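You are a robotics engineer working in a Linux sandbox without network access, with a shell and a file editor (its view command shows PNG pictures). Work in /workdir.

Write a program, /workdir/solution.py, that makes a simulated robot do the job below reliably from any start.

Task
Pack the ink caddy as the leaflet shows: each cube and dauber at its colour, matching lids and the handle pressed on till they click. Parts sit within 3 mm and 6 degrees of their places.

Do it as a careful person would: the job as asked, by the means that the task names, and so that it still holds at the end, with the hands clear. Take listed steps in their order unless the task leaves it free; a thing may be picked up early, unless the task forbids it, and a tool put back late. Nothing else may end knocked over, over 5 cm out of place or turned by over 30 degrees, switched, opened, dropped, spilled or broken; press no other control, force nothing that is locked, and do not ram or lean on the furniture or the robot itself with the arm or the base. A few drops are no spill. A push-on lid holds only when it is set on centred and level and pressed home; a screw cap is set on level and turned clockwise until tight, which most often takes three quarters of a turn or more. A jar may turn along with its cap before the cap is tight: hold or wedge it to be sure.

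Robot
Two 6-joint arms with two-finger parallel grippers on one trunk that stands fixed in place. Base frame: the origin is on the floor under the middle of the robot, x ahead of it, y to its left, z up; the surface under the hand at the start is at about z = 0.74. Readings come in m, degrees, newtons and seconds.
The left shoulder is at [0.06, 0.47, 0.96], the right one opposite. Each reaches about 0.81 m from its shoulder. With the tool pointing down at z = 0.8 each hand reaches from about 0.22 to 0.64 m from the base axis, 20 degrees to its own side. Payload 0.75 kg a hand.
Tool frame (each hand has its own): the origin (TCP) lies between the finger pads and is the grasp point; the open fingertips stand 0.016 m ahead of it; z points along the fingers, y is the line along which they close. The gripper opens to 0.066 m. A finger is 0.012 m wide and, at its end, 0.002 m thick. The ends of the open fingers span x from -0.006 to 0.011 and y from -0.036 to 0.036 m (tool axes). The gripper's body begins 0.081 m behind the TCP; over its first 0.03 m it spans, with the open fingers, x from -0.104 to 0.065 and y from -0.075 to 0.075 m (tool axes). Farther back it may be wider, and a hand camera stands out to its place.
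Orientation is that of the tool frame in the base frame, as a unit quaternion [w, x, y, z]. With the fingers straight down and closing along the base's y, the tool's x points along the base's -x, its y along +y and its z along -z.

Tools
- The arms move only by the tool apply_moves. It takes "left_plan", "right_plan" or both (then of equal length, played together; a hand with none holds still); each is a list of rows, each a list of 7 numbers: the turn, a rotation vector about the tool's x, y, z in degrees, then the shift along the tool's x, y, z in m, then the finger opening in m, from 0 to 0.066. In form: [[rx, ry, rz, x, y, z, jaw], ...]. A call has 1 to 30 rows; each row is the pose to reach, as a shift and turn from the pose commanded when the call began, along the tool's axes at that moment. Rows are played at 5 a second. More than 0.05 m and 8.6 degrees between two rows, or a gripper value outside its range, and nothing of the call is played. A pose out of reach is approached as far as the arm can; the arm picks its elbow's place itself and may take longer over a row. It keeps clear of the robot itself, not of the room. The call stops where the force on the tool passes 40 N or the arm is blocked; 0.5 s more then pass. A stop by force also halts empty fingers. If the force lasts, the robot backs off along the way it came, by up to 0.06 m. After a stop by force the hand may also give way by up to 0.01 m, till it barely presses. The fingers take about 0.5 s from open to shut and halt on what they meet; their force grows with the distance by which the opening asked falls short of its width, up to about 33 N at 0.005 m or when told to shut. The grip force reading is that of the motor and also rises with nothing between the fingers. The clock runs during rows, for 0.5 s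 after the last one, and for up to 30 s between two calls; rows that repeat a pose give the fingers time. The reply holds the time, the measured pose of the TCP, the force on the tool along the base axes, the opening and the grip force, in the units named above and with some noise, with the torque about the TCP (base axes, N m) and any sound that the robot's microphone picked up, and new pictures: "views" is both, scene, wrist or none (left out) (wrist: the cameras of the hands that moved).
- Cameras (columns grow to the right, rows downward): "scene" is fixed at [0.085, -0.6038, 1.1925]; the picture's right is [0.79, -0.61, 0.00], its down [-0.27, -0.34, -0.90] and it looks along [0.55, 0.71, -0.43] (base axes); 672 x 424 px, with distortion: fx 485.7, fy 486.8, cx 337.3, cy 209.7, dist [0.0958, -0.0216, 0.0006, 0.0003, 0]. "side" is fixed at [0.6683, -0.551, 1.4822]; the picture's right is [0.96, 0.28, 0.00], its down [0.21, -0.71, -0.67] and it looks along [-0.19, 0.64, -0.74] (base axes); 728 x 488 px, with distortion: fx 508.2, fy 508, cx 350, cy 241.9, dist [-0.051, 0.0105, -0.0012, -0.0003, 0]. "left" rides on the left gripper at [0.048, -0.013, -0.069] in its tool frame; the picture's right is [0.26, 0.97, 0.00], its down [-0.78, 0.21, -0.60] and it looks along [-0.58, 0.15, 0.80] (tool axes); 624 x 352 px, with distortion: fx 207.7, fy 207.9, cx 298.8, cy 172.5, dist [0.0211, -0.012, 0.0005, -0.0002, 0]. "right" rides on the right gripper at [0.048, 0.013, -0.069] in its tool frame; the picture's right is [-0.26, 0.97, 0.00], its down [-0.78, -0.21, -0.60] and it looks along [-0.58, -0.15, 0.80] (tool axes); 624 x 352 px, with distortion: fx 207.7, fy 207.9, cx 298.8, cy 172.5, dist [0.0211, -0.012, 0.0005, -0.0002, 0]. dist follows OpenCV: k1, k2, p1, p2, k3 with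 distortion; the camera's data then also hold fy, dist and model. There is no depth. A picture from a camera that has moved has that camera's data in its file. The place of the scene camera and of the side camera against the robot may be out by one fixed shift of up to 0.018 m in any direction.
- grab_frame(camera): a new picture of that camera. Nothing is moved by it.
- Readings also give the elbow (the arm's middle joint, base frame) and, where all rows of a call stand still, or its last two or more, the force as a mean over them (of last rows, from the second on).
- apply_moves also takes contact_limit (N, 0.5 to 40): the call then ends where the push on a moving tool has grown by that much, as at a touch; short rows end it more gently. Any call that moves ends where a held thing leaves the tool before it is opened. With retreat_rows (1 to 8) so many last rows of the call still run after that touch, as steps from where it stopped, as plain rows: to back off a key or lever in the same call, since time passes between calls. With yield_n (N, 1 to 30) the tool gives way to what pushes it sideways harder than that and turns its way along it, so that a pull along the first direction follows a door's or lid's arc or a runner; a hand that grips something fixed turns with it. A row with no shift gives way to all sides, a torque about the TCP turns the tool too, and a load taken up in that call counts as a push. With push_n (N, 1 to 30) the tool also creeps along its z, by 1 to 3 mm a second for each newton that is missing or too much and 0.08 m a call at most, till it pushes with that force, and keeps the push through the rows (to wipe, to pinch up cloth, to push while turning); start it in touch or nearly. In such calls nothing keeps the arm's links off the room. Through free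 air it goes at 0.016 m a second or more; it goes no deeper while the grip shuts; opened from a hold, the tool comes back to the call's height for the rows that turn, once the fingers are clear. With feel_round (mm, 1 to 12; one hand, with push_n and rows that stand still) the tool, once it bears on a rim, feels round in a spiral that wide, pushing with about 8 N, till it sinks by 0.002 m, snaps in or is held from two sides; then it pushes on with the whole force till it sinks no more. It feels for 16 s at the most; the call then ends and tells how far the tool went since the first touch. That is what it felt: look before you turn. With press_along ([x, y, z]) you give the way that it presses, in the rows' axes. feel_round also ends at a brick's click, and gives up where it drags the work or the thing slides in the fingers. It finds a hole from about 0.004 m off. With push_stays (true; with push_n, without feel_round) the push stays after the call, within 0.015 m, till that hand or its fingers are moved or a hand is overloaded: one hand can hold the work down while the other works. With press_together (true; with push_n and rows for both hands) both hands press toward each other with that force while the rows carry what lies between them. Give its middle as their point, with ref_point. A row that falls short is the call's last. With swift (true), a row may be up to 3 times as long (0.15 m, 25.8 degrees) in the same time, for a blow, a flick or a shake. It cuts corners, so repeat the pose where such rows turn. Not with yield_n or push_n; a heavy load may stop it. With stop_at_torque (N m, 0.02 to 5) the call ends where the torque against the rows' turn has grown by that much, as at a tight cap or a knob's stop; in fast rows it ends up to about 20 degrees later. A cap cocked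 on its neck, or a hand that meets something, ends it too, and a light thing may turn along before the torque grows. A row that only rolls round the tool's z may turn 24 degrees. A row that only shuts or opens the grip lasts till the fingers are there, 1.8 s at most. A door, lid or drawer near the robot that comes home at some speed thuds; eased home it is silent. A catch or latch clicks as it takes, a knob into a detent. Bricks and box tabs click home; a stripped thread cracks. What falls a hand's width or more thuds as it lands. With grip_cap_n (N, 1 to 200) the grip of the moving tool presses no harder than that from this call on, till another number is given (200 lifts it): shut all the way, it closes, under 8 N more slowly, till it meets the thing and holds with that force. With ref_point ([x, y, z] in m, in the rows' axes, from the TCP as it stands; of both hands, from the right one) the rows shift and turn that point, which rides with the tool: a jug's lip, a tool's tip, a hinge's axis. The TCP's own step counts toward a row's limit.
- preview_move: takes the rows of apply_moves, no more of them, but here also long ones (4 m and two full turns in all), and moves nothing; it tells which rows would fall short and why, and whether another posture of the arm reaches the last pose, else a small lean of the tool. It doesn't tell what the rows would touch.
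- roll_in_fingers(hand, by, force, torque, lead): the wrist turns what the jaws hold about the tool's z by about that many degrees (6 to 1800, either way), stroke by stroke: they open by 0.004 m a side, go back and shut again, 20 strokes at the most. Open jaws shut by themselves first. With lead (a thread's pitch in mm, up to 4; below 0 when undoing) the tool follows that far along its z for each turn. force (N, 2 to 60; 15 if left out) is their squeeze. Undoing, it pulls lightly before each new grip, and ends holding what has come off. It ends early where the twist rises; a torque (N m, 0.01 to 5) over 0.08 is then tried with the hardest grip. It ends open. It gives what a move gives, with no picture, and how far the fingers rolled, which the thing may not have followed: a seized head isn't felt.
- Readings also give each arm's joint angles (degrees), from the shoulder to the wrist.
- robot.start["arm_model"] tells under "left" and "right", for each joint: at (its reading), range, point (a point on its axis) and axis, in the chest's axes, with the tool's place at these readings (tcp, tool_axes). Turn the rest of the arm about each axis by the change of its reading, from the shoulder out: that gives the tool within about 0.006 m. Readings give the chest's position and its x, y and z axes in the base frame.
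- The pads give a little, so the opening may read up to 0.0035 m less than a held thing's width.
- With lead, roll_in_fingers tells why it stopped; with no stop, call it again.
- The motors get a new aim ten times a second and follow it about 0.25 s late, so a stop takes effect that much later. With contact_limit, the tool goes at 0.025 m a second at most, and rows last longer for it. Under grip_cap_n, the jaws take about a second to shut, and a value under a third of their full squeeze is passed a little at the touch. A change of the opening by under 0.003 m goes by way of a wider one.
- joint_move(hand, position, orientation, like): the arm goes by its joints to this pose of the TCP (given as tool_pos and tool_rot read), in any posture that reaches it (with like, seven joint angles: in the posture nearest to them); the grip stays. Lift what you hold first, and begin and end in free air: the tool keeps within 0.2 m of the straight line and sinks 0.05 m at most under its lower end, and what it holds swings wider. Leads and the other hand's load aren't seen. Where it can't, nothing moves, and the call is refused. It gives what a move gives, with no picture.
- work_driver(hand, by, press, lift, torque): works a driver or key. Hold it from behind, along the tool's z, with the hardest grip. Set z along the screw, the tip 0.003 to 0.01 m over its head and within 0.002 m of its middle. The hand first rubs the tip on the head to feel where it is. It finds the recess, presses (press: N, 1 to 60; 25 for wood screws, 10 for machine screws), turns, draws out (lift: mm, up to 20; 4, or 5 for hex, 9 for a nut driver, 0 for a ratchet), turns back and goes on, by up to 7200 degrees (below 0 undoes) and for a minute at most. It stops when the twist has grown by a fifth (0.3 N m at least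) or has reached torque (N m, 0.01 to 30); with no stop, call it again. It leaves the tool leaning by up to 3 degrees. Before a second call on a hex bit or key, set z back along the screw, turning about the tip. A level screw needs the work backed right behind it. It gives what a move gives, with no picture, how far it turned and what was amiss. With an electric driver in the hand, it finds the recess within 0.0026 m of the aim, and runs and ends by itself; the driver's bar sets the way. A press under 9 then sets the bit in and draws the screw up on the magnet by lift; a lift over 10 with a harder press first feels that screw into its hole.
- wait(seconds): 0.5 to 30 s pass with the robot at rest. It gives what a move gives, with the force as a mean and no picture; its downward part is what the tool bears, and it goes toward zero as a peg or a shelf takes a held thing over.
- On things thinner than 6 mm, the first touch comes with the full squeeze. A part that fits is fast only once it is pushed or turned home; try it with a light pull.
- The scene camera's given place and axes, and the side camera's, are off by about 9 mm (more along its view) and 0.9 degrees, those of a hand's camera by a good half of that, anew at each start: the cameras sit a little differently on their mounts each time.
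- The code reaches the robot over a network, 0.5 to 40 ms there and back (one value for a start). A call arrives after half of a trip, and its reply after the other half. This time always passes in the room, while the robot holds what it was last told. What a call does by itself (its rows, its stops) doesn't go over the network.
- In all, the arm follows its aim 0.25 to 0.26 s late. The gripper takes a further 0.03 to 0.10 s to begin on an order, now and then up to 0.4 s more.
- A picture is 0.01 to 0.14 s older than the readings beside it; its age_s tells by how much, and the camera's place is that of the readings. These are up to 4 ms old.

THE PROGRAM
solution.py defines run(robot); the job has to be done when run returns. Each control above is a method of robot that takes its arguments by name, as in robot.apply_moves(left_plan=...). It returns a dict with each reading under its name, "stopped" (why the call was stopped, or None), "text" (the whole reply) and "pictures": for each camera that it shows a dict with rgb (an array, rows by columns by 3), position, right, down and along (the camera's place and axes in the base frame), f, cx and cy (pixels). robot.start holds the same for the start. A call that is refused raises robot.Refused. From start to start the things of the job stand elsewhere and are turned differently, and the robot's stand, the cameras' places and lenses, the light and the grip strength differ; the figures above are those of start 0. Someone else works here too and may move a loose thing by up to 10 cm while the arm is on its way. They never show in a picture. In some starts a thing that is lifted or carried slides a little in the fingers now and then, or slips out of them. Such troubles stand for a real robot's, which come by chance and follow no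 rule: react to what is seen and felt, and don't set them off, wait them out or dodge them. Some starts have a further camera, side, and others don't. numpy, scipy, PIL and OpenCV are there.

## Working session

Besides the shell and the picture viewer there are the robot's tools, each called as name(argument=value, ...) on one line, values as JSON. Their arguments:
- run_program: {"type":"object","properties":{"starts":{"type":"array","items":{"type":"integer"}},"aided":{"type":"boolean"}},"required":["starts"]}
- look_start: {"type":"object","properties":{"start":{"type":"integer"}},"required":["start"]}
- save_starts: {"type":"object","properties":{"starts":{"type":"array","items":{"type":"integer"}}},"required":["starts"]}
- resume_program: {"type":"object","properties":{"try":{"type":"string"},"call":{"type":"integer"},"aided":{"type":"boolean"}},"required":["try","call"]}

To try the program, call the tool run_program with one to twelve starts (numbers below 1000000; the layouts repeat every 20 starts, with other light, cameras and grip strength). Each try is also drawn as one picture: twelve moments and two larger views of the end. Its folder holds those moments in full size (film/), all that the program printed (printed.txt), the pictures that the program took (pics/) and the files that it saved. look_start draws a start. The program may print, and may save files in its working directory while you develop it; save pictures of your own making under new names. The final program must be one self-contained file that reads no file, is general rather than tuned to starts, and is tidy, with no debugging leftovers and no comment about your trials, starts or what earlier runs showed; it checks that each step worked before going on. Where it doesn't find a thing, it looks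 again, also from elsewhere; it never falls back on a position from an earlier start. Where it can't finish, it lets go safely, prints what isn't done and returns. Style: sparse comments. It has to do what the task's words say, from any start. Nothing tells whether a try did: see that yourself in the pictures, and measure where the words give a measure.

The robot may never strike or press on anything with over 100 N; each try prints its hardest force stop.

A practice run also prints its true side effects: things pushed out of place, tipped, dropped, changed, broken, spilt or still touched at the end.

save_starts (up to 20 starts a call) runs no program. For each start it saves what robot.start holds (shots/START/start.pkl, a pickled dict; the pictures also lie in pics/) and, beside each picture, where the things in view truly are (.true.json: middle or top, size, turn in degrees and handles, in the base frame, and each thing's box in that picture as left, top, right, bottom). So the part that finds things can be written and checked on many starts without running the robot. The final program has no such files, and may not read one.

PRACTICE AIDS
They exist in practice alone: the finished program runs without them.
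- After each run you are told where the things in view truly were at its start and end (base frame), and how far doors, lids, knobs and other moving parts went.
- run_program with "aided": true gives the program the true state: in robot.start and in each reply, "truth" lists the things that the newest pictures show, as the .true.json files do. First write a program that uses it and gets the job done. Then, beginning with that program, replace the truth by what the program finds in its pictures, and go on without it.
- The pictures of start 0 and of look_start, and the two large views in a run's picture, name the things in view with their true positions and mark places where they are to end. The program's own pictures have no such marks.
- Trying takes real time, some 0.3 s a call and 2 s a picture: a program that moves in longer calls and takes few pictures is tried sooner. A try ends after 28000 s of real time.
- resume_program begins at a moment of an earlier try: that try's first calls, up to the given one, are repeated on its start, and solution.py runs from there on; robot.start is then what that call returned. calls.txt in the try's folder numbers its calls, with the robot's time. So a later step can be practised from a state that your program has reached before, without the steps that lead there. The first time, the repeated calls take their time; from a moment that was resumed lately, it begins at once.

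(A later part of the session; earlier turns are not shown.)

```bash
cd /workdir && ls && wc -l src/*.py
```

```text
C7.pkl
__pycache__
bench
bench.py
c7.pkl
caddyfit.pkl
cal0.pkl
cal7.pkl
dev
dv.py
e1.py
e2.py
ed.py
ev.py
exp1.py
exp10.py
exp11.py
exp2.py
exp3.py
exp4.py
exp5.py
exp6.py
exp7.py
exp8.py
exp9.py
exp_common.py
fitcaddy.py
handle.pkl
held2.pkl
lg.py
m7.pkl
mk.sh
mkbench.py
mont.py
p1.py
p2.py
p3.py
p4.py
p5.py
p6.py
p7.py
pics
rec.py
runs
shots
show_truth.py
solution.py
src
src_ctx4
src_ctx5
src_ctx7
start0
state1.pkl
state2.pkl
sv.py
t1.py
t10.py
t11.py
t12.py
t13.py
t14.py
t15.py
t16.py
t17.py
t18.py
t19.py
t2.py
t20.py
t21.py
t22.py
t23.py
t24.py
t25.py
t26.py
t27.py
t28.py
t29.py
t3.py
t30.py
t4.py
t5.py
t6.py
t7.py
t8.py
t9.py
u1.py
u10.py
u11.py
u12.py
u13.py
u14.py
u15.py
u16.py
u17.py
u18.py
u19.py
u2.py
u3.py
u4.py
u5.py
u6.py
u7.py
u8.py
u9.py
v
w1.py
w2.py
w3.py
w4.py
w5.py
x1.py
x2.py
x3.py
y1.py
y10.py
y11.py
y12.py
y2.py
y3.py
y4.py
y5.py
y6.py
y7.py
y8.py
y9.py
z1.py
z2.py
z3.py
z4.py
z5.py
  212 src/a_geometry.py
  192 src/b_vision.py
  141 src/c_caddy.py
   75 src/d_hand.py
   54 src/e_calibration.py
  275 src/f_parts.py
  171 src/g_arm.py
  239 src/h_scene.py
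  159 src/i_plan.py
  452 src/j_job.py
 1970 total
```

```bash
cd /workdir && cat src/j_job.py
```

```text
# ---------------------------------------------------------------- the job

SURVEY = {"right": [(0.58, -0.15), (0.56, -0.36), (0.45, -0.36), (0.45, -0.15), (0.32, -0.13), (0.32, -0.36)],
          "left": [(0.32, 0.18), (0.48, 0.2), (0.65, 0.23), (0.67, 0.43), (0.49, 0.43), (0.34, 0.42)]}
OUTSKIRTS = [(0.52, 0.03), (0.33, 0), (0.76, 0.36), (0.6, 0.55), (0.42, 0.56), (0.68, -0.26), (0.5, -0.52), (0.34, -0.52)]
NUDGES = np.array([(0, 0), (0, 0), (1.5, 0), (-1.5, 0), (0, 1.5), (0, -1.5)]) * MM
MOST_MOVES = 12


def centred(hold):
    """The pads centre a part and turn it square to them."""
    z = unit(hold[:3, 2] * [1, 0, 1])
    return frame(np.c_[np.cross(Y, z), Y, z], hold[:3, 3] * [1, 0, 1])


class Job:
    def __init__(self, robot):
        self.robot, self.calibration, self.scene = robot, Calibration(), Scene()
        self.planner = Planner(self.scene, self.calibration)
        self.arms = {hand: Arm(robot, hand, self.calibration) for hand in SIDE}
        self.marks, self.random = itertools.count(), np.random.default_rng(0)
        self.arm, self.caddy_known, self.troubled = self.arms["left"], False, False

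    @property
    def clicks(self):
        """How many parts have been heard to click on and not to come off."""
        return sum(arm.clicks for arm in self.arms.values())

    @property
    def latched(self):
        return [part for part in self.scene.parts if part.packed and part.clicks]

    # getting about

    def travel(self, arm, T):
        """Goes to a pose, as low as it can while keeping well clear of everything."""
        outline, obstacles, start, best = arm.outline(), self.scene.obstacles(), arm.target, (None, -np.inf)
        for height in TABLE + np.arange(0.075, 0.25, 0.015):
            ends = [moved(A, max(0, height - apply(A, outline)[:, 2].min()) * Z) for A in (start, T)]
            path = arc(arm.hand, *arm.joints_for(np.array(ends)))
            points = apply(np.array([self.calibration.tool(arm.hand, q) for q in path]), outline)
            room = min(points[..., 2].min() - TABLE - 0.05, gaps(obstacles, points).min())
            best = better(best, (arm.line(start, ends[0]) + path + arm.line(ends[1], T), room - height / 50))
            if room > 0.014:
                break
        arm.play(best[0])

    def park(self, arm):
        if apart(arm.pose, parking(arm.hand))[0] > 0.05:
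            self.travel(arm, parking(arm.hand))

    def use(self, hand):
        """Gives an arm to work with, once the other is out of its way."""
        for arm in self.arms.values():
            if arm.hand != hand:
                self.park(arm)
        self.arm = self.arms[hand]
        return self.arm

    def behold(self, spot, distance, swerve=0, hands=tuple(SIDE)):
        hand, tool = self.planner.vantage(np.array([*spot[:2], TABLE + 0.01]), distance, swerve, hands)
        arm = self.use(hand)
        arm.jaw = OPEN
        self.travel(arm, tool)
        return arm.look()

    # looking

    def learn_mount(self, arm):
        best = Fit(None)
        for heading in (0, 30, -30, 60):
            arm.play(arc(arm.hand, arm.aim, arm.joints_for(parking(arm.hand) @ frame(rz(rad(heading))))))
            best = max(best, fit_fingers(arm.picture(), arm.hand), key=lambda fit: fit.share)
            if best.share > 0.8:
                break
        if best.share < 0.4:
            raise Setback(f"the {arm.hand} camera doesn't show the fingers")
        self.calibration.add_fingers(arm.hand, best)

    def sight_caddy(self, hand, mark, guess, stations):
        """Looks at the caddy from these distances and sides, and notes what is seen for the calibration."""
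        views = []
        for distance, swerve in stations:
            view, fit = self.behold(guess[:3, 3], distance, swerve * SIDE[hand], [hand]), Fit(None)
            if self.scene.caddy is not None:
                fit = fit_pose([view], caddy_edges, guess, spread(3, 10), (10, 8, 6, 4, 3, 2, 2), self.scene.screens(None, guess))
            if fit.share < 0.7:
                fit = max(fit, seek_caddy(view, guess), key=lambda fit: fit.count)
            if fit.share > 0.55 and fit.count > 80 or fit.share > 0.68 and fit.count > 45:
                self.calibration.add_sighting(mark, view, fit)
                self.calibration.whites.setdefault(hand, caddy_white(view, fit.pose))
                self.scene.put_caddy(fit.pose)
                guess, views = self.scene.caddy, views + [view]
                if len(views) == 2:
                    return views
        raise CaddyLost("the caddy is not to be seen")

    def locate_caddy(self, guess):
        """Finds the caddy with both hands, calibrates them on it and reads its colours."""
        mark, views = next(self.marks), []
        for hand in sorted(SIDE, key=lambda hand: self.arms[hand] is not self.arm):
            views += self.sight_caddy(hand, mark, guess, [(0.18, 30), (0.12, -20), (0.22, 0), (0.15, 10), (0.26, -30)])
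            guess = self.scene.caddy
        self.recalibrate(views)
        self.scene.put_caddy(self.calibration.pose_of(mark))
        self.scene.assign(read_slots(views, self.scene.caddy))
        self.caddy_known = True
        return mark, views

    def recalibrate(self, views):
        self.calibration.solve()
        for view in views:
            self.calibration.place(view)

    def survey(self):
        scene = self.scene
        for arm in self.arms.values():
            self.learn_mount(arm)
        mark, views = self.locate_caddy(flat(0.5, 0.02))
        for hand in sorted(SIDE, key=lambda hand: self.arms[hand] is not self.arm):
            views += [self.behold(spot, 0.18, 15 * SIDE[hand], [hand]) for spot in SURVEY[hand]]
        for hand, mat in scene.mats.items():
            mat.pose = seek_mat(views, hand)
            for view in views:
                fit = fit_pose([view], mat.edges, mat.pose, spread(1, 6), (10, 8, 6, 4, 3, 2, 2))
                if fit.share > 0.6 and fit.count > 40:
                    self.calibration.add_sighting(hand, view, fit)
        self.recalibrate(views)
        scene.put_caddy(self.calibration.pose_of(mark))
        scene.leaflet = seek_leaflet(views)
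        for hand, mat in scene.mats.items():
            if hand in self.calibration.places:
                mat.pose = self.calibration.pose_of(hand)
        scene.handle.pose, scene.handle.lost = scene.seats(scene.handle)[0], False
        for part in scene.parts[:-1]:
            pose, score = scene.find(part, views)
            if score > FOUND:
                part.pose, part.lost = pose, False
            self.robot.wait(seconds=0.5)

    def search(self, part):
        """Looks for a part, from where it was last or the like of it lie outward; what is seen is checked from another side."""
        scene, best = self.scene, (None, FOUND)
        start = scene.mats["right" if part.clicks else "left"].pose[:2, 3] if part.pose is None else part.middle[:2]
        for spot in sorted([start, *SURVEY["left"], *SURVEY["right"], *OUTSKIRTS], key=lambda spot: norm(start - spot)):
            swerve = self.random.uniform(10, 35) * self.random.choice((1, -1))
            view = self.behold(spot + self.random.uniform(-0.02, 0.02, 2), 0.16, swerve)
            pose, score = scene.find(part, [view]) if part.pose is None else scene.trace(part, part.pose, [view], np.inf)
            if score > 0.7 * FOUND:
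                second = self.behold(pose[:3, 3], 0.12, -swerve, [view.hand])
                best = better(best, scene.trace(part, pose, [view, second], 0.05))
            if best[1] > SURE:
                break
        if best[0] is None:
            raise Setback("it is not to be seen")
        part.pose, part.lost = best[0], False

    def looks_seated(self, part):
        """Whether a close look from one of several sides shows the part in its place, or none shows it to be missing."""
        scene, verdicts = self.scene, []
        for swerve in (20, -20, 55, -55):
            if not any(verdicts):
                view = self.behold(apply(scene.caddy, part.place[:3, 3]), 0.13 + 0.05 * scene.handle.handled, swerve)
                verdicts.append(scene.seated(part, view, scene.follow_caddy(view)))
        return any(verdicts) or False not in verdicts

    def inspect(self):
        """Presses home what was heard to come off, and looks the packed parts over; those out of place have to be sought."""
        scene = self.scene
        for part in reversed(self.latched):
            if self.clicks < len(self.latched):
                self.press(part)
        covered = [cube for cube, lid in zip(scene.cubes, scene.lids) if lid.packed]
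        verdicts = {part: [] for part in scene.parts if part.packed and part not in covered}
        for hand, swerve in itertools.product(sorted(SIDE, key=lambda hand: self.arms[hand] is not self.arm), (25, -25)):
            if verdicts:
                view = self.behold(scene.caddy[:3, 3], 0.17, swerve * SIDE[hand], [hand])
                caddy = scene.follow_caddy(view)
                verdicts = {part: [*earlier, verdict] for part, earlier in verdicts.items()
                            if not (verdict := scene.seated(part, view, caddy))}
        for part in verdicts:
            if False in verdicts[part] and not self.looks_seated(part):
                part.packed, part.lost = False, True

    # handling

    def pick(self, arm, part, move):
        scene, grasp = self.scene, part.grasps[move.pitch]
        part.pose, arm.jaw = move.source, move.opening
        tool = part.pose @ grasp
        self.travel(arm, moved(tool, 0.065 * unit(upward(tool) - tool[:3, 2])))
        scene.update(arm.look(), part)
        tool, (distance, angle) = part.pose @ grasp, apart(part.pose, move.source)
        blocked = gaps(scene.things(part), apply(tool[None], gripper(arm.jaw))).min() < 0
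        if part.lost or distance > 0.012 or angle > 12 or blocked:
            raise Setback("things are not as they were last seen")
        arm.slide(moved(tool, 0.02 * upward(tool)))
        pose, score = scene.trace(part, part.pose, [arm.look()], 0.025)
        distance, angle = apart(pose, part.pose)
        if score < 0.7 * FOUND or distance > 0.012 or angle > 15:
            part.pose, part.lost = (pose, False) if score > FOUND else (part.pose, True)
            raise Setback("it is not as it seemed")
        part.pose, part.handled, tool = pose, True, pose @ grasp
        arm.slide(moved(tool, 0.016 * upward(tool)))
        arm.work([(tool, 0 * Z)], 5 * MM)
        miss = (tool - arm.pose)[:3, 3]
        if 2.5 * MM < norm(miss) < 7 * MM:
            arm.work([(moved(tool, 0.7 * miss), 0 * Z)], 5 * MM)
        if apart(arm.pose, moved(tool, -MM * Z))[0] > 4.5 * MM:
            raise Setback("the fingers don't get round it")
        hold = centred(inv(arm.pose) @ part.pose)
        arm.grip(0)
        if not arm.holds(part):
            arm.grip(move.opening)
            part.lost = True
            raise Setback("the fingers don't hold it squarely")
        arm.load, arm.hold, arm.pitch = part, hold, move.pitch
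        part.pose, part.lost = None, True
        arm.slide(moved(arm.pose, 0.025 * upward(tool)), 0.008)

    def check_hold(self, arm, view, tool):
        """Measures how the part sits in the fingers, which this view has at the given pose. Gives how well that shows."""
        fit = arm.load.fit_held(view, tool, arm.hold)
        if fit.share > SURE:
            arm.hold = fit.pose
        return fit.share

    def release(self, arm, opening, force=0 * Z):
        part = arm.load
        arm.relax(force)
        part.pose, arm.load = arm.pose @ arm.hold, None
        arm.grip(opening)
        arm.slide(moved(arm.pose, 0.045 * Z), 0.015)

    def put_down(self, arm, target):
        part = arm.load
        self.travel(arm, moved(target, 0.018 * Z) @ inv(arm.hold))
        self.check_hold(arm, arm.look(), arm.pose)
        with suppress(Setback):
            arm.slide(moved(target, 0.01 * Z) @ inv(arm.hold))
            arm.work([(moved(target, -MM * Z) @ inv(arm.hold), -2 * Z)])
        if arm.load:
            self.release(arm, part.width + 13 * MM)
            part.pose, part.lost = target, False

    def hover(self, arm, place, observer):
        """Brings the load over its place, and measures both. Gives the caddy's pose."""
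        scene, part, caddy, plain = self.scene, arm.load, self.scene.caddy, 0
        planned = caddy @ place @ part.grasps[arm.pitch]
        for move in (self.travel, Arm.slide, Arm.slide, Arm.slide):
            tool = caddy @ place @ inv(arm.hold)
            tool = moved(tool, (part.depth + 0.016) * Z + part.aside(caddy, tool))
            distance, angle = apart(arm.pose, tool)
            if plain > SURE and distance < 6 * MM and angle < 4:
                break
            if apart(tool, planned)[1] > 25:
                raise Setback("it has turned in the fingers")
            move(arm, tool if plain > SURE or move is not Arm.slide else moved(tool, 0.012 * Z + self.random.uniform(-8, 8, 3) * MM))
            view, load = arm.look(), part.solids(arm.pose @ arm.hold)
            if observer:
                other = observer.look()
                seen = scene.follow_caddy(other, load)
            caddy = scene.follow_caddy(view, load)
            plain = self.check_hold(arm, *((other, seen @ inv(caddy) @ arm.pose) if observer else (view, arm.pose)))
        if plain < SURE - 0.08 * part.moves:
            raise Setback("it doesn't sit in the fingers as it should")
        return caddy

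    def insert(self, arm, place, observer):
        """Sets the load into its place, trying a little to each side where it doesn't go in."""
        part, clicks, deep = arm.load, self.clicks, 0
        for nudge in NUDGES:
            caddy = self.hover(arm, place, observer)
            goal = caddy @ place @ shift(*nudge)
            corner = np.sign(apply(inv(goal), shoulder(arm.hand))) * [1, 1, 0]
            above, entry, *home = [(goal @ pose @ inv(arm.hold), goal[:3, :3] @ force) for pose, force in part.way_in(corner)]

            def offset():
                return apply(inv(goal), (arm.pose @ arm.hold)[:3, 3])
            arm.settle(above[0])
            arm.work([entry])
            if offset()[2] < max(part.depth - 2 * MM, 9 * MM):
                arm.work(home)
                for force in part.presses:
                    if self.clicks == clicks and offset()[2] > -4 * MM:
                        arm.work([(home[-1][0], -force * Z)])
                deep += offset()[2] < 2.5 * MM
                if self.clicks > clicks or deep > part.clicks:
                    return self.scene.put_caddy(moved(caddy, goal[:3, :3] @ np.clip(offset(), -2.5 * MM, 2.5 * MM)))
            arm.relax()
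            arm.slide(moved(arm.pose, (part.depth + 0.01) * Z), 0.008)
        raise Setback("it doesn't go in")

    def press(self, part):
        """Presses a part that sits in its place home with the shut fingertips. Tells whether it clicked."""
        top, clicks = part.place @ shift(z=part.height), self.clicks
        hand, heading, lean = self.planner.hooking(apply(self.scene.caddy, top[:3, 3]), 0 * Z)
        arm = self.use(hand)
        arm.jaw = 0

        def touching(caddy, height):
            return pointing(apply(caddy @ top, height * Z), heading, lean) @ shift(*-TIP)
        self.travel(arm, touching(self.scene.caddy, 0.025))
        caddy = self.scene.follow_caddy(arm.look())
        arm.settle(touching(caddy, 5 * MM))
        for force in (3, 12, 18, 25):
            if self.clicks == clicks:
                arm.work([(touching(caddy, -MM), -force * Z)])
        arm.relax()
        arm.slide(moved(arm.pose, 0.04 * Z), 0.01)
        return self.clicks > clicks

    def transfer(self, part, move):
        scene, arm, observer = self.scene, self.use(move.hand), None
        place = inv(scene.caddy) @ move.target
        self.pick(arm, part, move)
        if not move.packs:
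            return self.put_down(arm, move.target)
        if part is scene.handle:
            observer = next(other for other in self.arms.values() if other is not arm)
            observer.jaw = OPEN
            self.travel(observer, self.planner.lookout(observer.hand, move.target @ inv(arm.hold)))
        clicks = self.clicks
        self.insert(arm, place, observer)
        self.release(arm, part.width + 9 * MM, -5 * Z * part.clicks)
        done = self.clicks > clicks
        if not part.clicks:
            with suppress(CaddyLost):
                view = arm.look()
                done = scene.seated(part, view, scene.follow_caddy(view))
        if not (done or self.confirm(part)):
            raise Setback("it isn't firmly in its place")
        scene.note_packed(part)

    def confirm(self, part):
        """Whether a part that lies about in its place is properly there; one that hasn't clicked is pressed home."""
        if part.clicks and self.clicks <= len(self.latched):
            return self.press(part)
        return self.looks_seated(part)

    def draw_caddy(self):
        """Hooks the shut fingers into one of the caddy's holes and pulls it closer."""
        scene = self.scene
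        hook, pull, poses = self.planner.haul()
        lane = [CADDY_BOXES[0].placed(pose) for pose in poses[2:]]
        for part in scene.parts:
            if not (part.lost or part.packed) and min(box.distance(apply(part.pose, part.hull)).min() for box in lane) < 0.012:
                move = self.planner.plan(part, lane)
                if move:
                    return self.transfer(part, move)
        hand, heading, lean = self.planner.hooking(apply(scene.caddy, hook), pull)
        arm = self.use(hand)
        arm.jaw = 0

        def hooked(caddy, height):
            return pointing(apply(caddy, hook + height * Z), heading, lean) @ shift(*-TIP)
        self.travel(arm, hooked(scene.caddy, 0.025))
        caddy = scene.follow_caddy(arm.look())
        arm.settle(hooked(caddy, 3 * MM))
        self.caddy_known, start = False, hooked(caddy, -6 * MM)
        arm.work([(start, -6 * Z)])
        drawing = 6 * unit(pull) - 7 * Z
        arm.work([(start, drawing), (moved(start, pull), drawing)], 6 * MM)
        arm.relax()
        scene.put_caddy(moved(poses[-1], (arm.pose - moved(start, pull))[:3, 3]))
        arm.slide(moved(arm.pose, 0.04 * Z), 0.01)

    def advance(self, part):
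        """Does the next thing that is needed to get a part packed."""
        scene = self.scene
        if norm(scene.caddy[:2, 3] - (BERTH, 0)) > 0.045 and not all(dauber.packed for dauber in scene.daubers):
            return self.draw_caddy()
        if part.lost:
            self.search(part)
        goal = scene.caddy @ part.place
        distance, angle = apart(goal, part.like(part.pose, goal))
        if distance < 7 * MM and angle < 8 and self.confirm(part):
            return scene.note_packed(part)
        move = self.planner.plan(part)
        if move:
            return self.transfer(part, move)
        loose = [other for other in scene.parts[:-1] if not (other.lost or other.packed or other is part)]
        for other in sorted(loose, key=lambda other: norm(other.middle - part.middle))[:2]:
            move = norm(other.middle - part.middle) < 0.09 and self.planner.plan(other, part.solids(part.pose))
            if move:
                return self.transfer(other, move)
        part.lost = True
        raise Setback("no way to take it")

    def withdraw(self):
        """Backs off after a setback, and puts down what is still held."""
        arm = self.arm
        arm.relax()
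        arm.slide(moved(arm.pose, 0.035 * upward(arm.pose)), 0.01)
        if arm.load:
            self.put_down(arm, self.planner.rest_for(arm.load, arm.hand, arm.pitch))
        self.troubled = False

    def attempt(self, action, *arguments):
        """Whether the action came through; what an earlier setback has left undone is put right first."""
        try:
            if self.troubled:
                self.withdraw()
            if self.scene.caddy is not None and not self.caddy_known:
                self.locate_caddy(self.scene.caddy)
            action(*arguments)
            return True
        except Setback as setback:
            print(", ".join([*map(str, arguments), str(setback)]))
            self.troubled, self.caddy_known = True, self.caddy_known and not isinstance(setback, CaddyLost)
            return False

    def work_through(self, step):
        """Whether all parts of a step got packed; one that gives trouble waits for the others."""
        while waiting := [part for part in step if not part.packed]:
            part = min(waiting, key=lambda part: part.moves // 4)
            if part.moves == MOST_MOVES:
                return False
            part.moves += 1
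            self.attempt(self.advance, part)
        return True

    def pack(self):
        """Does the leaflet's steps in their order, and after each puts right what an inspection finds."""
        if not any(self.attempt(self.survey) for _ in range(3)):
            return
        steps = []
        for step in self.scene.steps:
            steps.append(step)
            for _ in range(3):
                if not all(map(self.work_through, steps)):
                    return
                if self.attempt(self.inspect) and all(part.packed for part in itertools.chain(*steps)):
                    break

    def clear_hands(self):
        for arm in self.arms.values():
            self.park(arm)

    def finish(self):
        self.caddy_known = True
        for _ in range(4):
            if self.attempt(self.clear_hands):
                break


def run(robot):
    job = Job(robot)
    job.pack()
    job.finish()
    undone = [str(part) for part in job.scene.parts if not part.packed]
    print("Not packed: " + ", ".join(undone) if undone else "The caddy is packed.")
```

```bash
cd /workdir && cat src/g_arm.py src/i_plan.py
```

```text
# ---------------------------------------------------------------- arm control

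class Setback(Exception):
    """A step did not work; the robot withdraws and tries again."""


class CaddyLost(Setback):
    """The caddy has to be sought again."""


STIFFNESS = np.array([155, 265, 260, 70, 40, 10])


def lead(q, sense):
    """How far past these angles the joints are told to go, against weight and friction, when moving in this sense."""
    lower = np.sin(q[1] + q[2])
    weight = -np.array([0, 1.17 * np.sin(q[1] + BEND) + 0.78 * lower, 0.41 * lower, 0, 0, 0])
    return rad(weight + sense * np.array([0.14, 0.38 - 0.56 * weight[1], 0.42, 0.18, 0.2, 0.15]))


def eased(count):
    s = np.arange(1, count + 1) / count
    return s * s * (3 - 2 * s)


def between(A, B, share):
    return frame(A[:3, :3] @ turn(share * turn_of(A[:3, :3].T @ B[:3, :3])), A[:3, 3] + share * (B - A)[:3, 3])


def arc(hand, start, end):
    """A path on which the joints turn evenly."""
    poses = [forward(hand, start + share * (end - start)) for share in np.linspace(0, 1, 9)]
    distance, angle = np.max([apart(A, B) for A, B in zip(poses, poses[1:])], 0)
    return [start + share * (end - start) for share in eased(int(12 * max(distance / 0.032, angle / 7)) + 2)]


def stepped(hand, start, end):
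    """The way between two commands, in steps that a row can make."""
    distance, angle = apart(forward(hand, start), forward(hand, end))
    return np.linspace(start, end, int(max(distance / 0.046, angle / 8)) + 2)[1:]


class Arm:
    """One arm, driven in calibrated coordinates. Its soft joints are told to go past their aims."""

    def __init__(self, robot, hand, calibration):
        self.robot, self.hand, self.calibration = robot, hand, calibration
        self.jaw, self.clicks = OPEN, 0
        self.load = self.hold = self.pitch = None
        self.read(robot.start)
        self.synchronise()

    def read(self, reply):
        self.q = joints_read(self.hand, reply)
        self.reply, self.opening = reply, reply[f"{self.hand}_width"]
        self.listen(reply)

    def listen(self, reply):
        self.clicks += str(reply.get("heard")).count("snap") - str(reply.get("heard")).count("pop")

    def synchronise(self):
        """Makes the commanded pose known, which all rows refer to."""
        self.command = self.q + lead(self.q, 0)
        T = forward(self.hand, self.command)
        x, y, z, w = Rotation.from_matrix(T[:3, :3]).as_quat()
        try:
            self.read(self.robot.joint_move(hand=self.hand, position=T[:3, 3].tolist(), orientation=[w, x, y, z],
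                                            like=list(self.reply[f"{self.hand}_joint angles"])))
        except self.robot.Refused:
            self.command = self.q
        self.aim, self.sense, self.bias, self.force = self.q, np.zeros(6), np.zeros(6), np.zeros(3)

    @property
    def pose(self):
        return self.calibration.tool(self.hand, self.q)

    @property
    def target(self):
        return self.calibration.tool(self.hand, self.aim)

    def joints_for(self, T):
        return self.calibration.joints(self.hand, T)

    def outline(self):
        """Points on the gripper and its load, in the tool's frame."""
        load = [apply(self.hold, self.load.hull)] if self.load else []
        return np.vstack([gripper(max(self.jaw, self.opening)), *load])

    def send(self, commands):
        back = inv(forward(self.hand, self.command))
        steps = [twist_of(back @ forward(self.hand, command)) for command in commands]
        rows = np.array([[*deg(step[:3]), *step[3:], self.jaw] for step in steps]).tolist()
        self.read(self.robot.apply_moves(**{f"{self.hand}_plan": rows}, views="none"))
        self.command, stopped = commands[-1], self.reply["stopped"]
        if stopped:
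            self.synchronise()
        if self.load and self.opening < 0.5 * self.load.width:
            self.load.pose, self.load = flat(*self.pose[:2, 3], yaw_of(self.pose @ self.hold)), None
            raise Setback("it has slipped out of the fingers")
        if stopped:
            raise Setback(f"the {self.hand} arm was stopped: {stopped}")

    def give(self, q, force):
        """The joints' deflection when the fingertips push with this force."""
        T, J = forward(self.hand, q), jacobian(self.hand, q)
        push = T[:3, :3].T @ force
        return J.T @ np.r_[np.cross(TIP, push), push] / STIFFNESS

    def play(self, path, forces=None):
        """Follows a path of joint angles, in free air or pushing with these forces."""
        commands, last = [], self.aim
        for k, q in enumerate(path):
            going = abs(q - last) > rad(0.05)
            self.sense, last = np.where(going, np.sign(q - last), self.sense), np.where(going, q, last)
            commands.append(q + lead(q, self.sense) + self.bias + (0 if forces is None else self.give(q, forces[k])))
        rows = [row for a, b in zip([self.command, *commands], [*commands, commands[-1]]) for row in stepped(self.hand, a, b)]
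        for k in range(0, len(rows), 30):
            self.send(rows[k:k + 30])
        self.aim, self.force = path[-1], np.zeros(3) if forces is None else forces[-1]
        if forces is None:
            self.bias, self.aim = self.bias + 0.6 * (self.aim - self.q), self.q

    def line(self, A, B, step=0.02):
        """A straight path, with rows of at most this length."""
        distance, angle = apart(A, B)
        return [self.joints_for(between(A, B, share)) for share in eased(int(1.5 * max(distance / step, angle / 5)) + 1)]

    def slide(self, T, step=0.02):
        self.play(self.line(self.target, T, step))

    def settle(self, T):
        for _ in range(4):
            self.slide(T, 0.01)
            if norm((self.pose - T)[:2, 3]) < 0.6 * MM:
                break

    def work(self, stages, step=2 * MM):
        """Moves the tool slowly, in touch with something, through stages that each give a pose and a force."""
        path, forces = [], []
        for (A, a), (B, b) in zip([(self.target, self.force), *stages], stages):
            distance, angle = apart(A, B)
            count = int(max(distance / step, angle / 1.5, norm(b - a) / 5)) + 1
            shares = np.minimum(np.arange(1, count + 2) / count, 1)
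            path += [self.joints_for(between(A, B, s)) for s in shares]
            forces += [a + s * (b - a) for s in shares]
        self.play(path, forces)

    def relax(self, force=0 * Z):
        """Takes the push off, or down to this force, without pulling back."""
        self.aim, self.sense = self.q, np.zeros(6)
        self.play([self.q] * 2, [force] * 2)

    def grip(self, opening):
        self.jaw = opening
        self.send([self.command] * 2)

    def holds(self, part):
        return -3.6 * MM < self.opening - part.width < 0

    def picture(self):
        reply = self.robot.grab_frame(camera=self.hand)
        self.listen(reply)
        return View(reply["pictures"][self.hand], self.hand, self.q, self.opening)

    def look(self):
        view = self.picture()
        self.calibration.place(view)
        hide_fingers(view, self.calibration.mounts[self.hand])
        return view


# ---------------------------------------------------------------- planning

REGRASP, BERTH = 6, 0.325
BACK = Box(shift(0.9, 0, TABLE), (0.22, 0.9, 0.11))


def parking(hand):
    return pointing((0.33, 0.4 * SIDE[hand], 0.98))


def gaps(boxes, points):
    """The distance of each box from each set of points."""
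    low, high = points.min((0, 1)), points.max((0, 1))
    rows = [box.distance(points).min(1) for box in boxes if box.distance((low + high) / 2) < norm(high - low) / 2 + 0.02]
    return np.array([np.ones(len(points)), *rows])


def trail(caddy, hook, pull):
    """The caddy's poses as a point of it is pulled along the table."""
    poses = [caddy]
    for step in [pull / 12] * 12:
        arm = poses[-1][:3, :3] @ hook * [1, 1, 0]
        R = rz(np.cross(arm, step)[2] / (0.07 ** 2 + arm @ arm))
        poses.append(frame(R @ poses[-1][:3, :3], poses[-1][:3, 3] + step + arm - R @ arm))
    return np.array(poses)


class Move:
    """One hand takes a part from a pose to another, or to its place."""

    def __init__(self, hand, pitch, opening, source, target, packs):
        self.hand, self.pitch, self.opening = hand, pitch, opening
        self.source, self.target, self.packs = source, target, packs


class Planner:
    """Chooses poses by their cost, which is infinite where an arm doesn't reach or the gripper would touch something."""

    def __init__(self, scene, calibration):
        self.scene, self.calibration = scene, calibration

    def strain(self, hand, tools):
        q = self.calibration.joints(hand, np.array([tools, moved(tools, 0.06 * Z)]))
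        slack = deg(np.minimum(q - LOWEST, HIGHEST - q)).min((0, -1))
        return np.where(slack > 0, 2 * np.exp(-abs(slack) / 6) + 0.15 * q[0, ..., 5] ** 2, np.inf)

    def crowding(self, tools, opening, but=None):
        points = apply(tools, gripper(opening))
        sweep = np.concatenate([points + rise * upward(tools)[:, None] for rise in (0, 0.02, 0.05)], 1)
        below, beside = gaps([WORKTOP, *self.scene.floors()], points), gaps(self.scene.obstacles(but), sweep)
        cost = 1.5 * np.exp(-abs(below) / (3 * MM)).sum(0) + 3 * np.exp(-abs(beside) / (4 * MM)).sum(0)
        return np.where(np.minimum(below.min(0), beside.min(0)) > 0, cost, np.inf)

    def costs(self, part, poses, opening, most_roll=5):
        """The cost of each grasp, by the part's pose, the hand, the pitch and the side that is taken."""
        tools = poses[:, None, None] @ part.spins @ part.grasps[:, None]
        lean, roll = deg(np.arctan2(-tools[..., 2, 0], -tools[..., 2, 2])), deg(np.arcsin(abs(tools[..., 2, 1]).clip(0, 1)))
        worth = (abs(lean) < 62) & (roll < most_roll)
        tools, cost = tools[worth], ((lean[worth] - 12) / 25) ** 2 + (roll[worth] / 14) ** 2
        cost = cost + np.array([self.strain(hand, tools) for hand in SIDE])
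        reached = np.isfinite(cost).any(0)
        if reached.any():
            cost[:, reached] += self.crowding(tools[reached], opening, part)
        costs = np.full((2, *worth.shape), np.inf)
        costs[:, worth] = cost
        return costs.swapaxes(0, 1)

    def rests(self, part, opening, avoid=()):
        """Poses of the part at a few clear spots of the table, and their costs."""
        grid = np.stack(np.meshgrid(np.arange(0.26, 0.6, 0.02), np.arange(-0.44, 0.45, 0.02), TABLE), -1).reshape(-1, 3)
        room = np.min([box.distance(grid) for box in [*self.scene.floors(), *self.scene.obstacles(part), *avoid]], 0)
        spots = [grid[(np.minimum(room, 0.08) - 0.2 * norm(grid[:, :2] - anchor, axis=1) + (room > 0.04)).argmax()]
                 for anchor in ((0.34, 0.3), (0.34, -0.3), (0.5, 0))]
        poses = [part.rests(spot) for spot in spots]
        return np.concatenate(poses), np.concatenate([self.costs(part, group, opening) for group in poses])

    def plan(self, part, avoid=None):
        """The first move of the cheapest way to the part's place; or, with boxes to avoid, a move to a clear spot."""
        goal = self.scene.caddy @ part.place
        last = self.costs(part, goal[None], part.width + 9 * MM)
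        last[:, :, (PITCHES < part.pitches[0]) | (PITCHES > part.pitches[1])] = np.inf
        for opening in part.width + np.array([13, 6]) * MM:
            first = self.costs(part, part.pose[None], opening, 32)[0]
            poses, costs, onward = goal[None], last, np.zeros(1)
            if avoid is not None:
                poses, costs = self.rests(part, opening, avoid)
                onward = REGRASP * (poses[:, 2, 2] < 0.5)
            elif not (first.min(-1) + last.min(-1)).min() < REGRASP + first.min() + last.min():
                poses, costs = (np.concatenate(pair) for pair in zip((poses, costs), self.rests(part, opening)))
                between_poses = (costs.min(-1)[:, None] + costs.min(-1)).min((2, 3)) + REGRASP
                onward = np.r_[0, np.full(len(poses) - 1, np.inf)]
                for _ in range(3):
                    onward = np.minimum(onward, (between_poses + onward).min(1))
            total = first.min(-1) + costs.min(-1) + onward[:, None, None]
            k, hand, pitch = np.unravel_index(total.argmin(), total.shape)
            if np.isfinite(total.min()):
                source, target = (part.spins[cost[hand, pitch].argmin()] for cost in (first, costs[k]))
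                return Move(list(SIDE)[hand], pitch, opening, part.pose @ source, poses[k] @ target, avoid is None and k == 0)
        return None

    def rest_for(self, part, hand, pitch):
        """Where a hand can put down the part it holds."""
        poses, costs = self.rests(part, part.width + 13 * MM)
        costs = costs[:, list(SIDE).index(hand), pitch]
        k, side = np.unravel_index(costs.argmin(), costs.shape)
        return poses[k] @ part.spins[side]

    def vantage(self, spot, distance, swerve=0, hands=tuple(SIDE)):
        """The hand and the tool pose that look down on a spot most easily."""
        leans, options = np.arange(0, 46, 5), []
        for hand, short in itertools.product(hands, (0, 0.04, 0.08, 0.14)):
            aim = spot + short * unit((parking(hand)[:3, 3] - spot) * [1, 1, 0])
            tools = pointing(aim, bearing(hand, aim) + swerve, leans) @ shift(0.01, 0, -distance)
            costs = self.strain(hand, tools) + self.crowding(tools, OPEN) + (leans / 20) ** 2 + 150 * short
            costs[gaps([BACK], apply(tools, gripper(OPEN))).min(0) < 0] = np.inf
            options += [(cost, hand, tool) for cost, tool in zip(costs, tools)]
        cost, hand, tool = min(options, key=lambda option: option[0])
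        if not np.isfinite(cost):
            raise Setback("no arm can look there")
        return hand, tool

    def lookout(self, hand, holder):
        """A pose from which a hand sees both legs of the handle while the other hand, at this pose, sets it in."""
        headings = np.arange(-180, 180, 10)
        tools = pointing(apply(self.scene.caddy, 0.045 * Z), headings, 40) @ shift(0.02, 0, -0.16)
        other = Box(holder @ shift(-0.02, 0, -0.15), (0.09, 0.08, 0.1))
        costs = self.strain(hand, tools) + self.crowding(tools, OPEN) + 4 * np.cos(rad(headings) - yaw_of(self.scene.caddy)) ** 2
        costs += 5 * np.exp(-gaps([other], apply(tools, gripper(OPEN))).min(0) / 0.012)
        costs += 10 * (SIDE[hand] * np.sin(rad(headings)) > 0.2)
        return tools[costs.argmin()]

    def haul(self):
        """The hole by which to draw the caddy into both arms' reach, the pull, and the poses that it passes."""
        scene, options = self.scene, []
        rim = apply(shift(z=5 * MM), square_edges(np.zeros(3), 0.104, 0.086, DARK, 9)[:, :3])
        taken = [dauber.place[:2, 3] for dauber in scene.daubers if dauber.packed]
        for hook, y in itertools.product(map(hole, SLOTS), np.arange(-0.03, 0.031, 0.015)):
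            if not any(norm(hook[:2] - place) < MM for place in taken):
                pull = np.array([BERTH, y, TABLE]) - scene.caddy[:3, 3]
                poses = trail(scene.caddy, hook, pull)
                points = apply(poses[1:], rim)
                loose = [box for part in scene.parts if not (part.lost or part.packed) for box in part.solids(part.pose)]
                cost = abs(poses[-1, 1, 3]) / 0.02 + apart(poses[0], poses[-1])[1] / 15 - poses[0, :3, :3] @ hook @ unit(pull) / 0.05
                cost += 6 * np.exp(-gaps(scene.floors(), points).min() / 0.006) + 2 * (gaps(loose, points).min(1) < 0.012).sum()
                options.append((cost, hook, pull, poses))
        return min(options, key=lambda option: option[0])[1:]

    def hooking(self, spot, pull):
        """The hand, heading and lean with which the fingertips get from a spot to the end of a pull."""
        leans, options = np.arange(10, 41, 2.5), []
        for hand, swerve in itertools.product(SIDE, (0, 15, -15)):
            heading = bearing(hand, spot) + swerve
            ends = [pointing(end, heading, leans) @ shift(*-TIP) for end in (spot, spot + pull)]
            costs = self.strain(hand, ends[0]) + self.strain(hand, ends[1]) + (leans / 15) ** 2 + abs(heading) / 60
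            costs += self.crowding(moved(ends[0], 0.008 * Z), 0)
            options += [(cost, hand, heading, lean) for cost, lean in zip(costs, leans)]
        return min(options)[1:]
```

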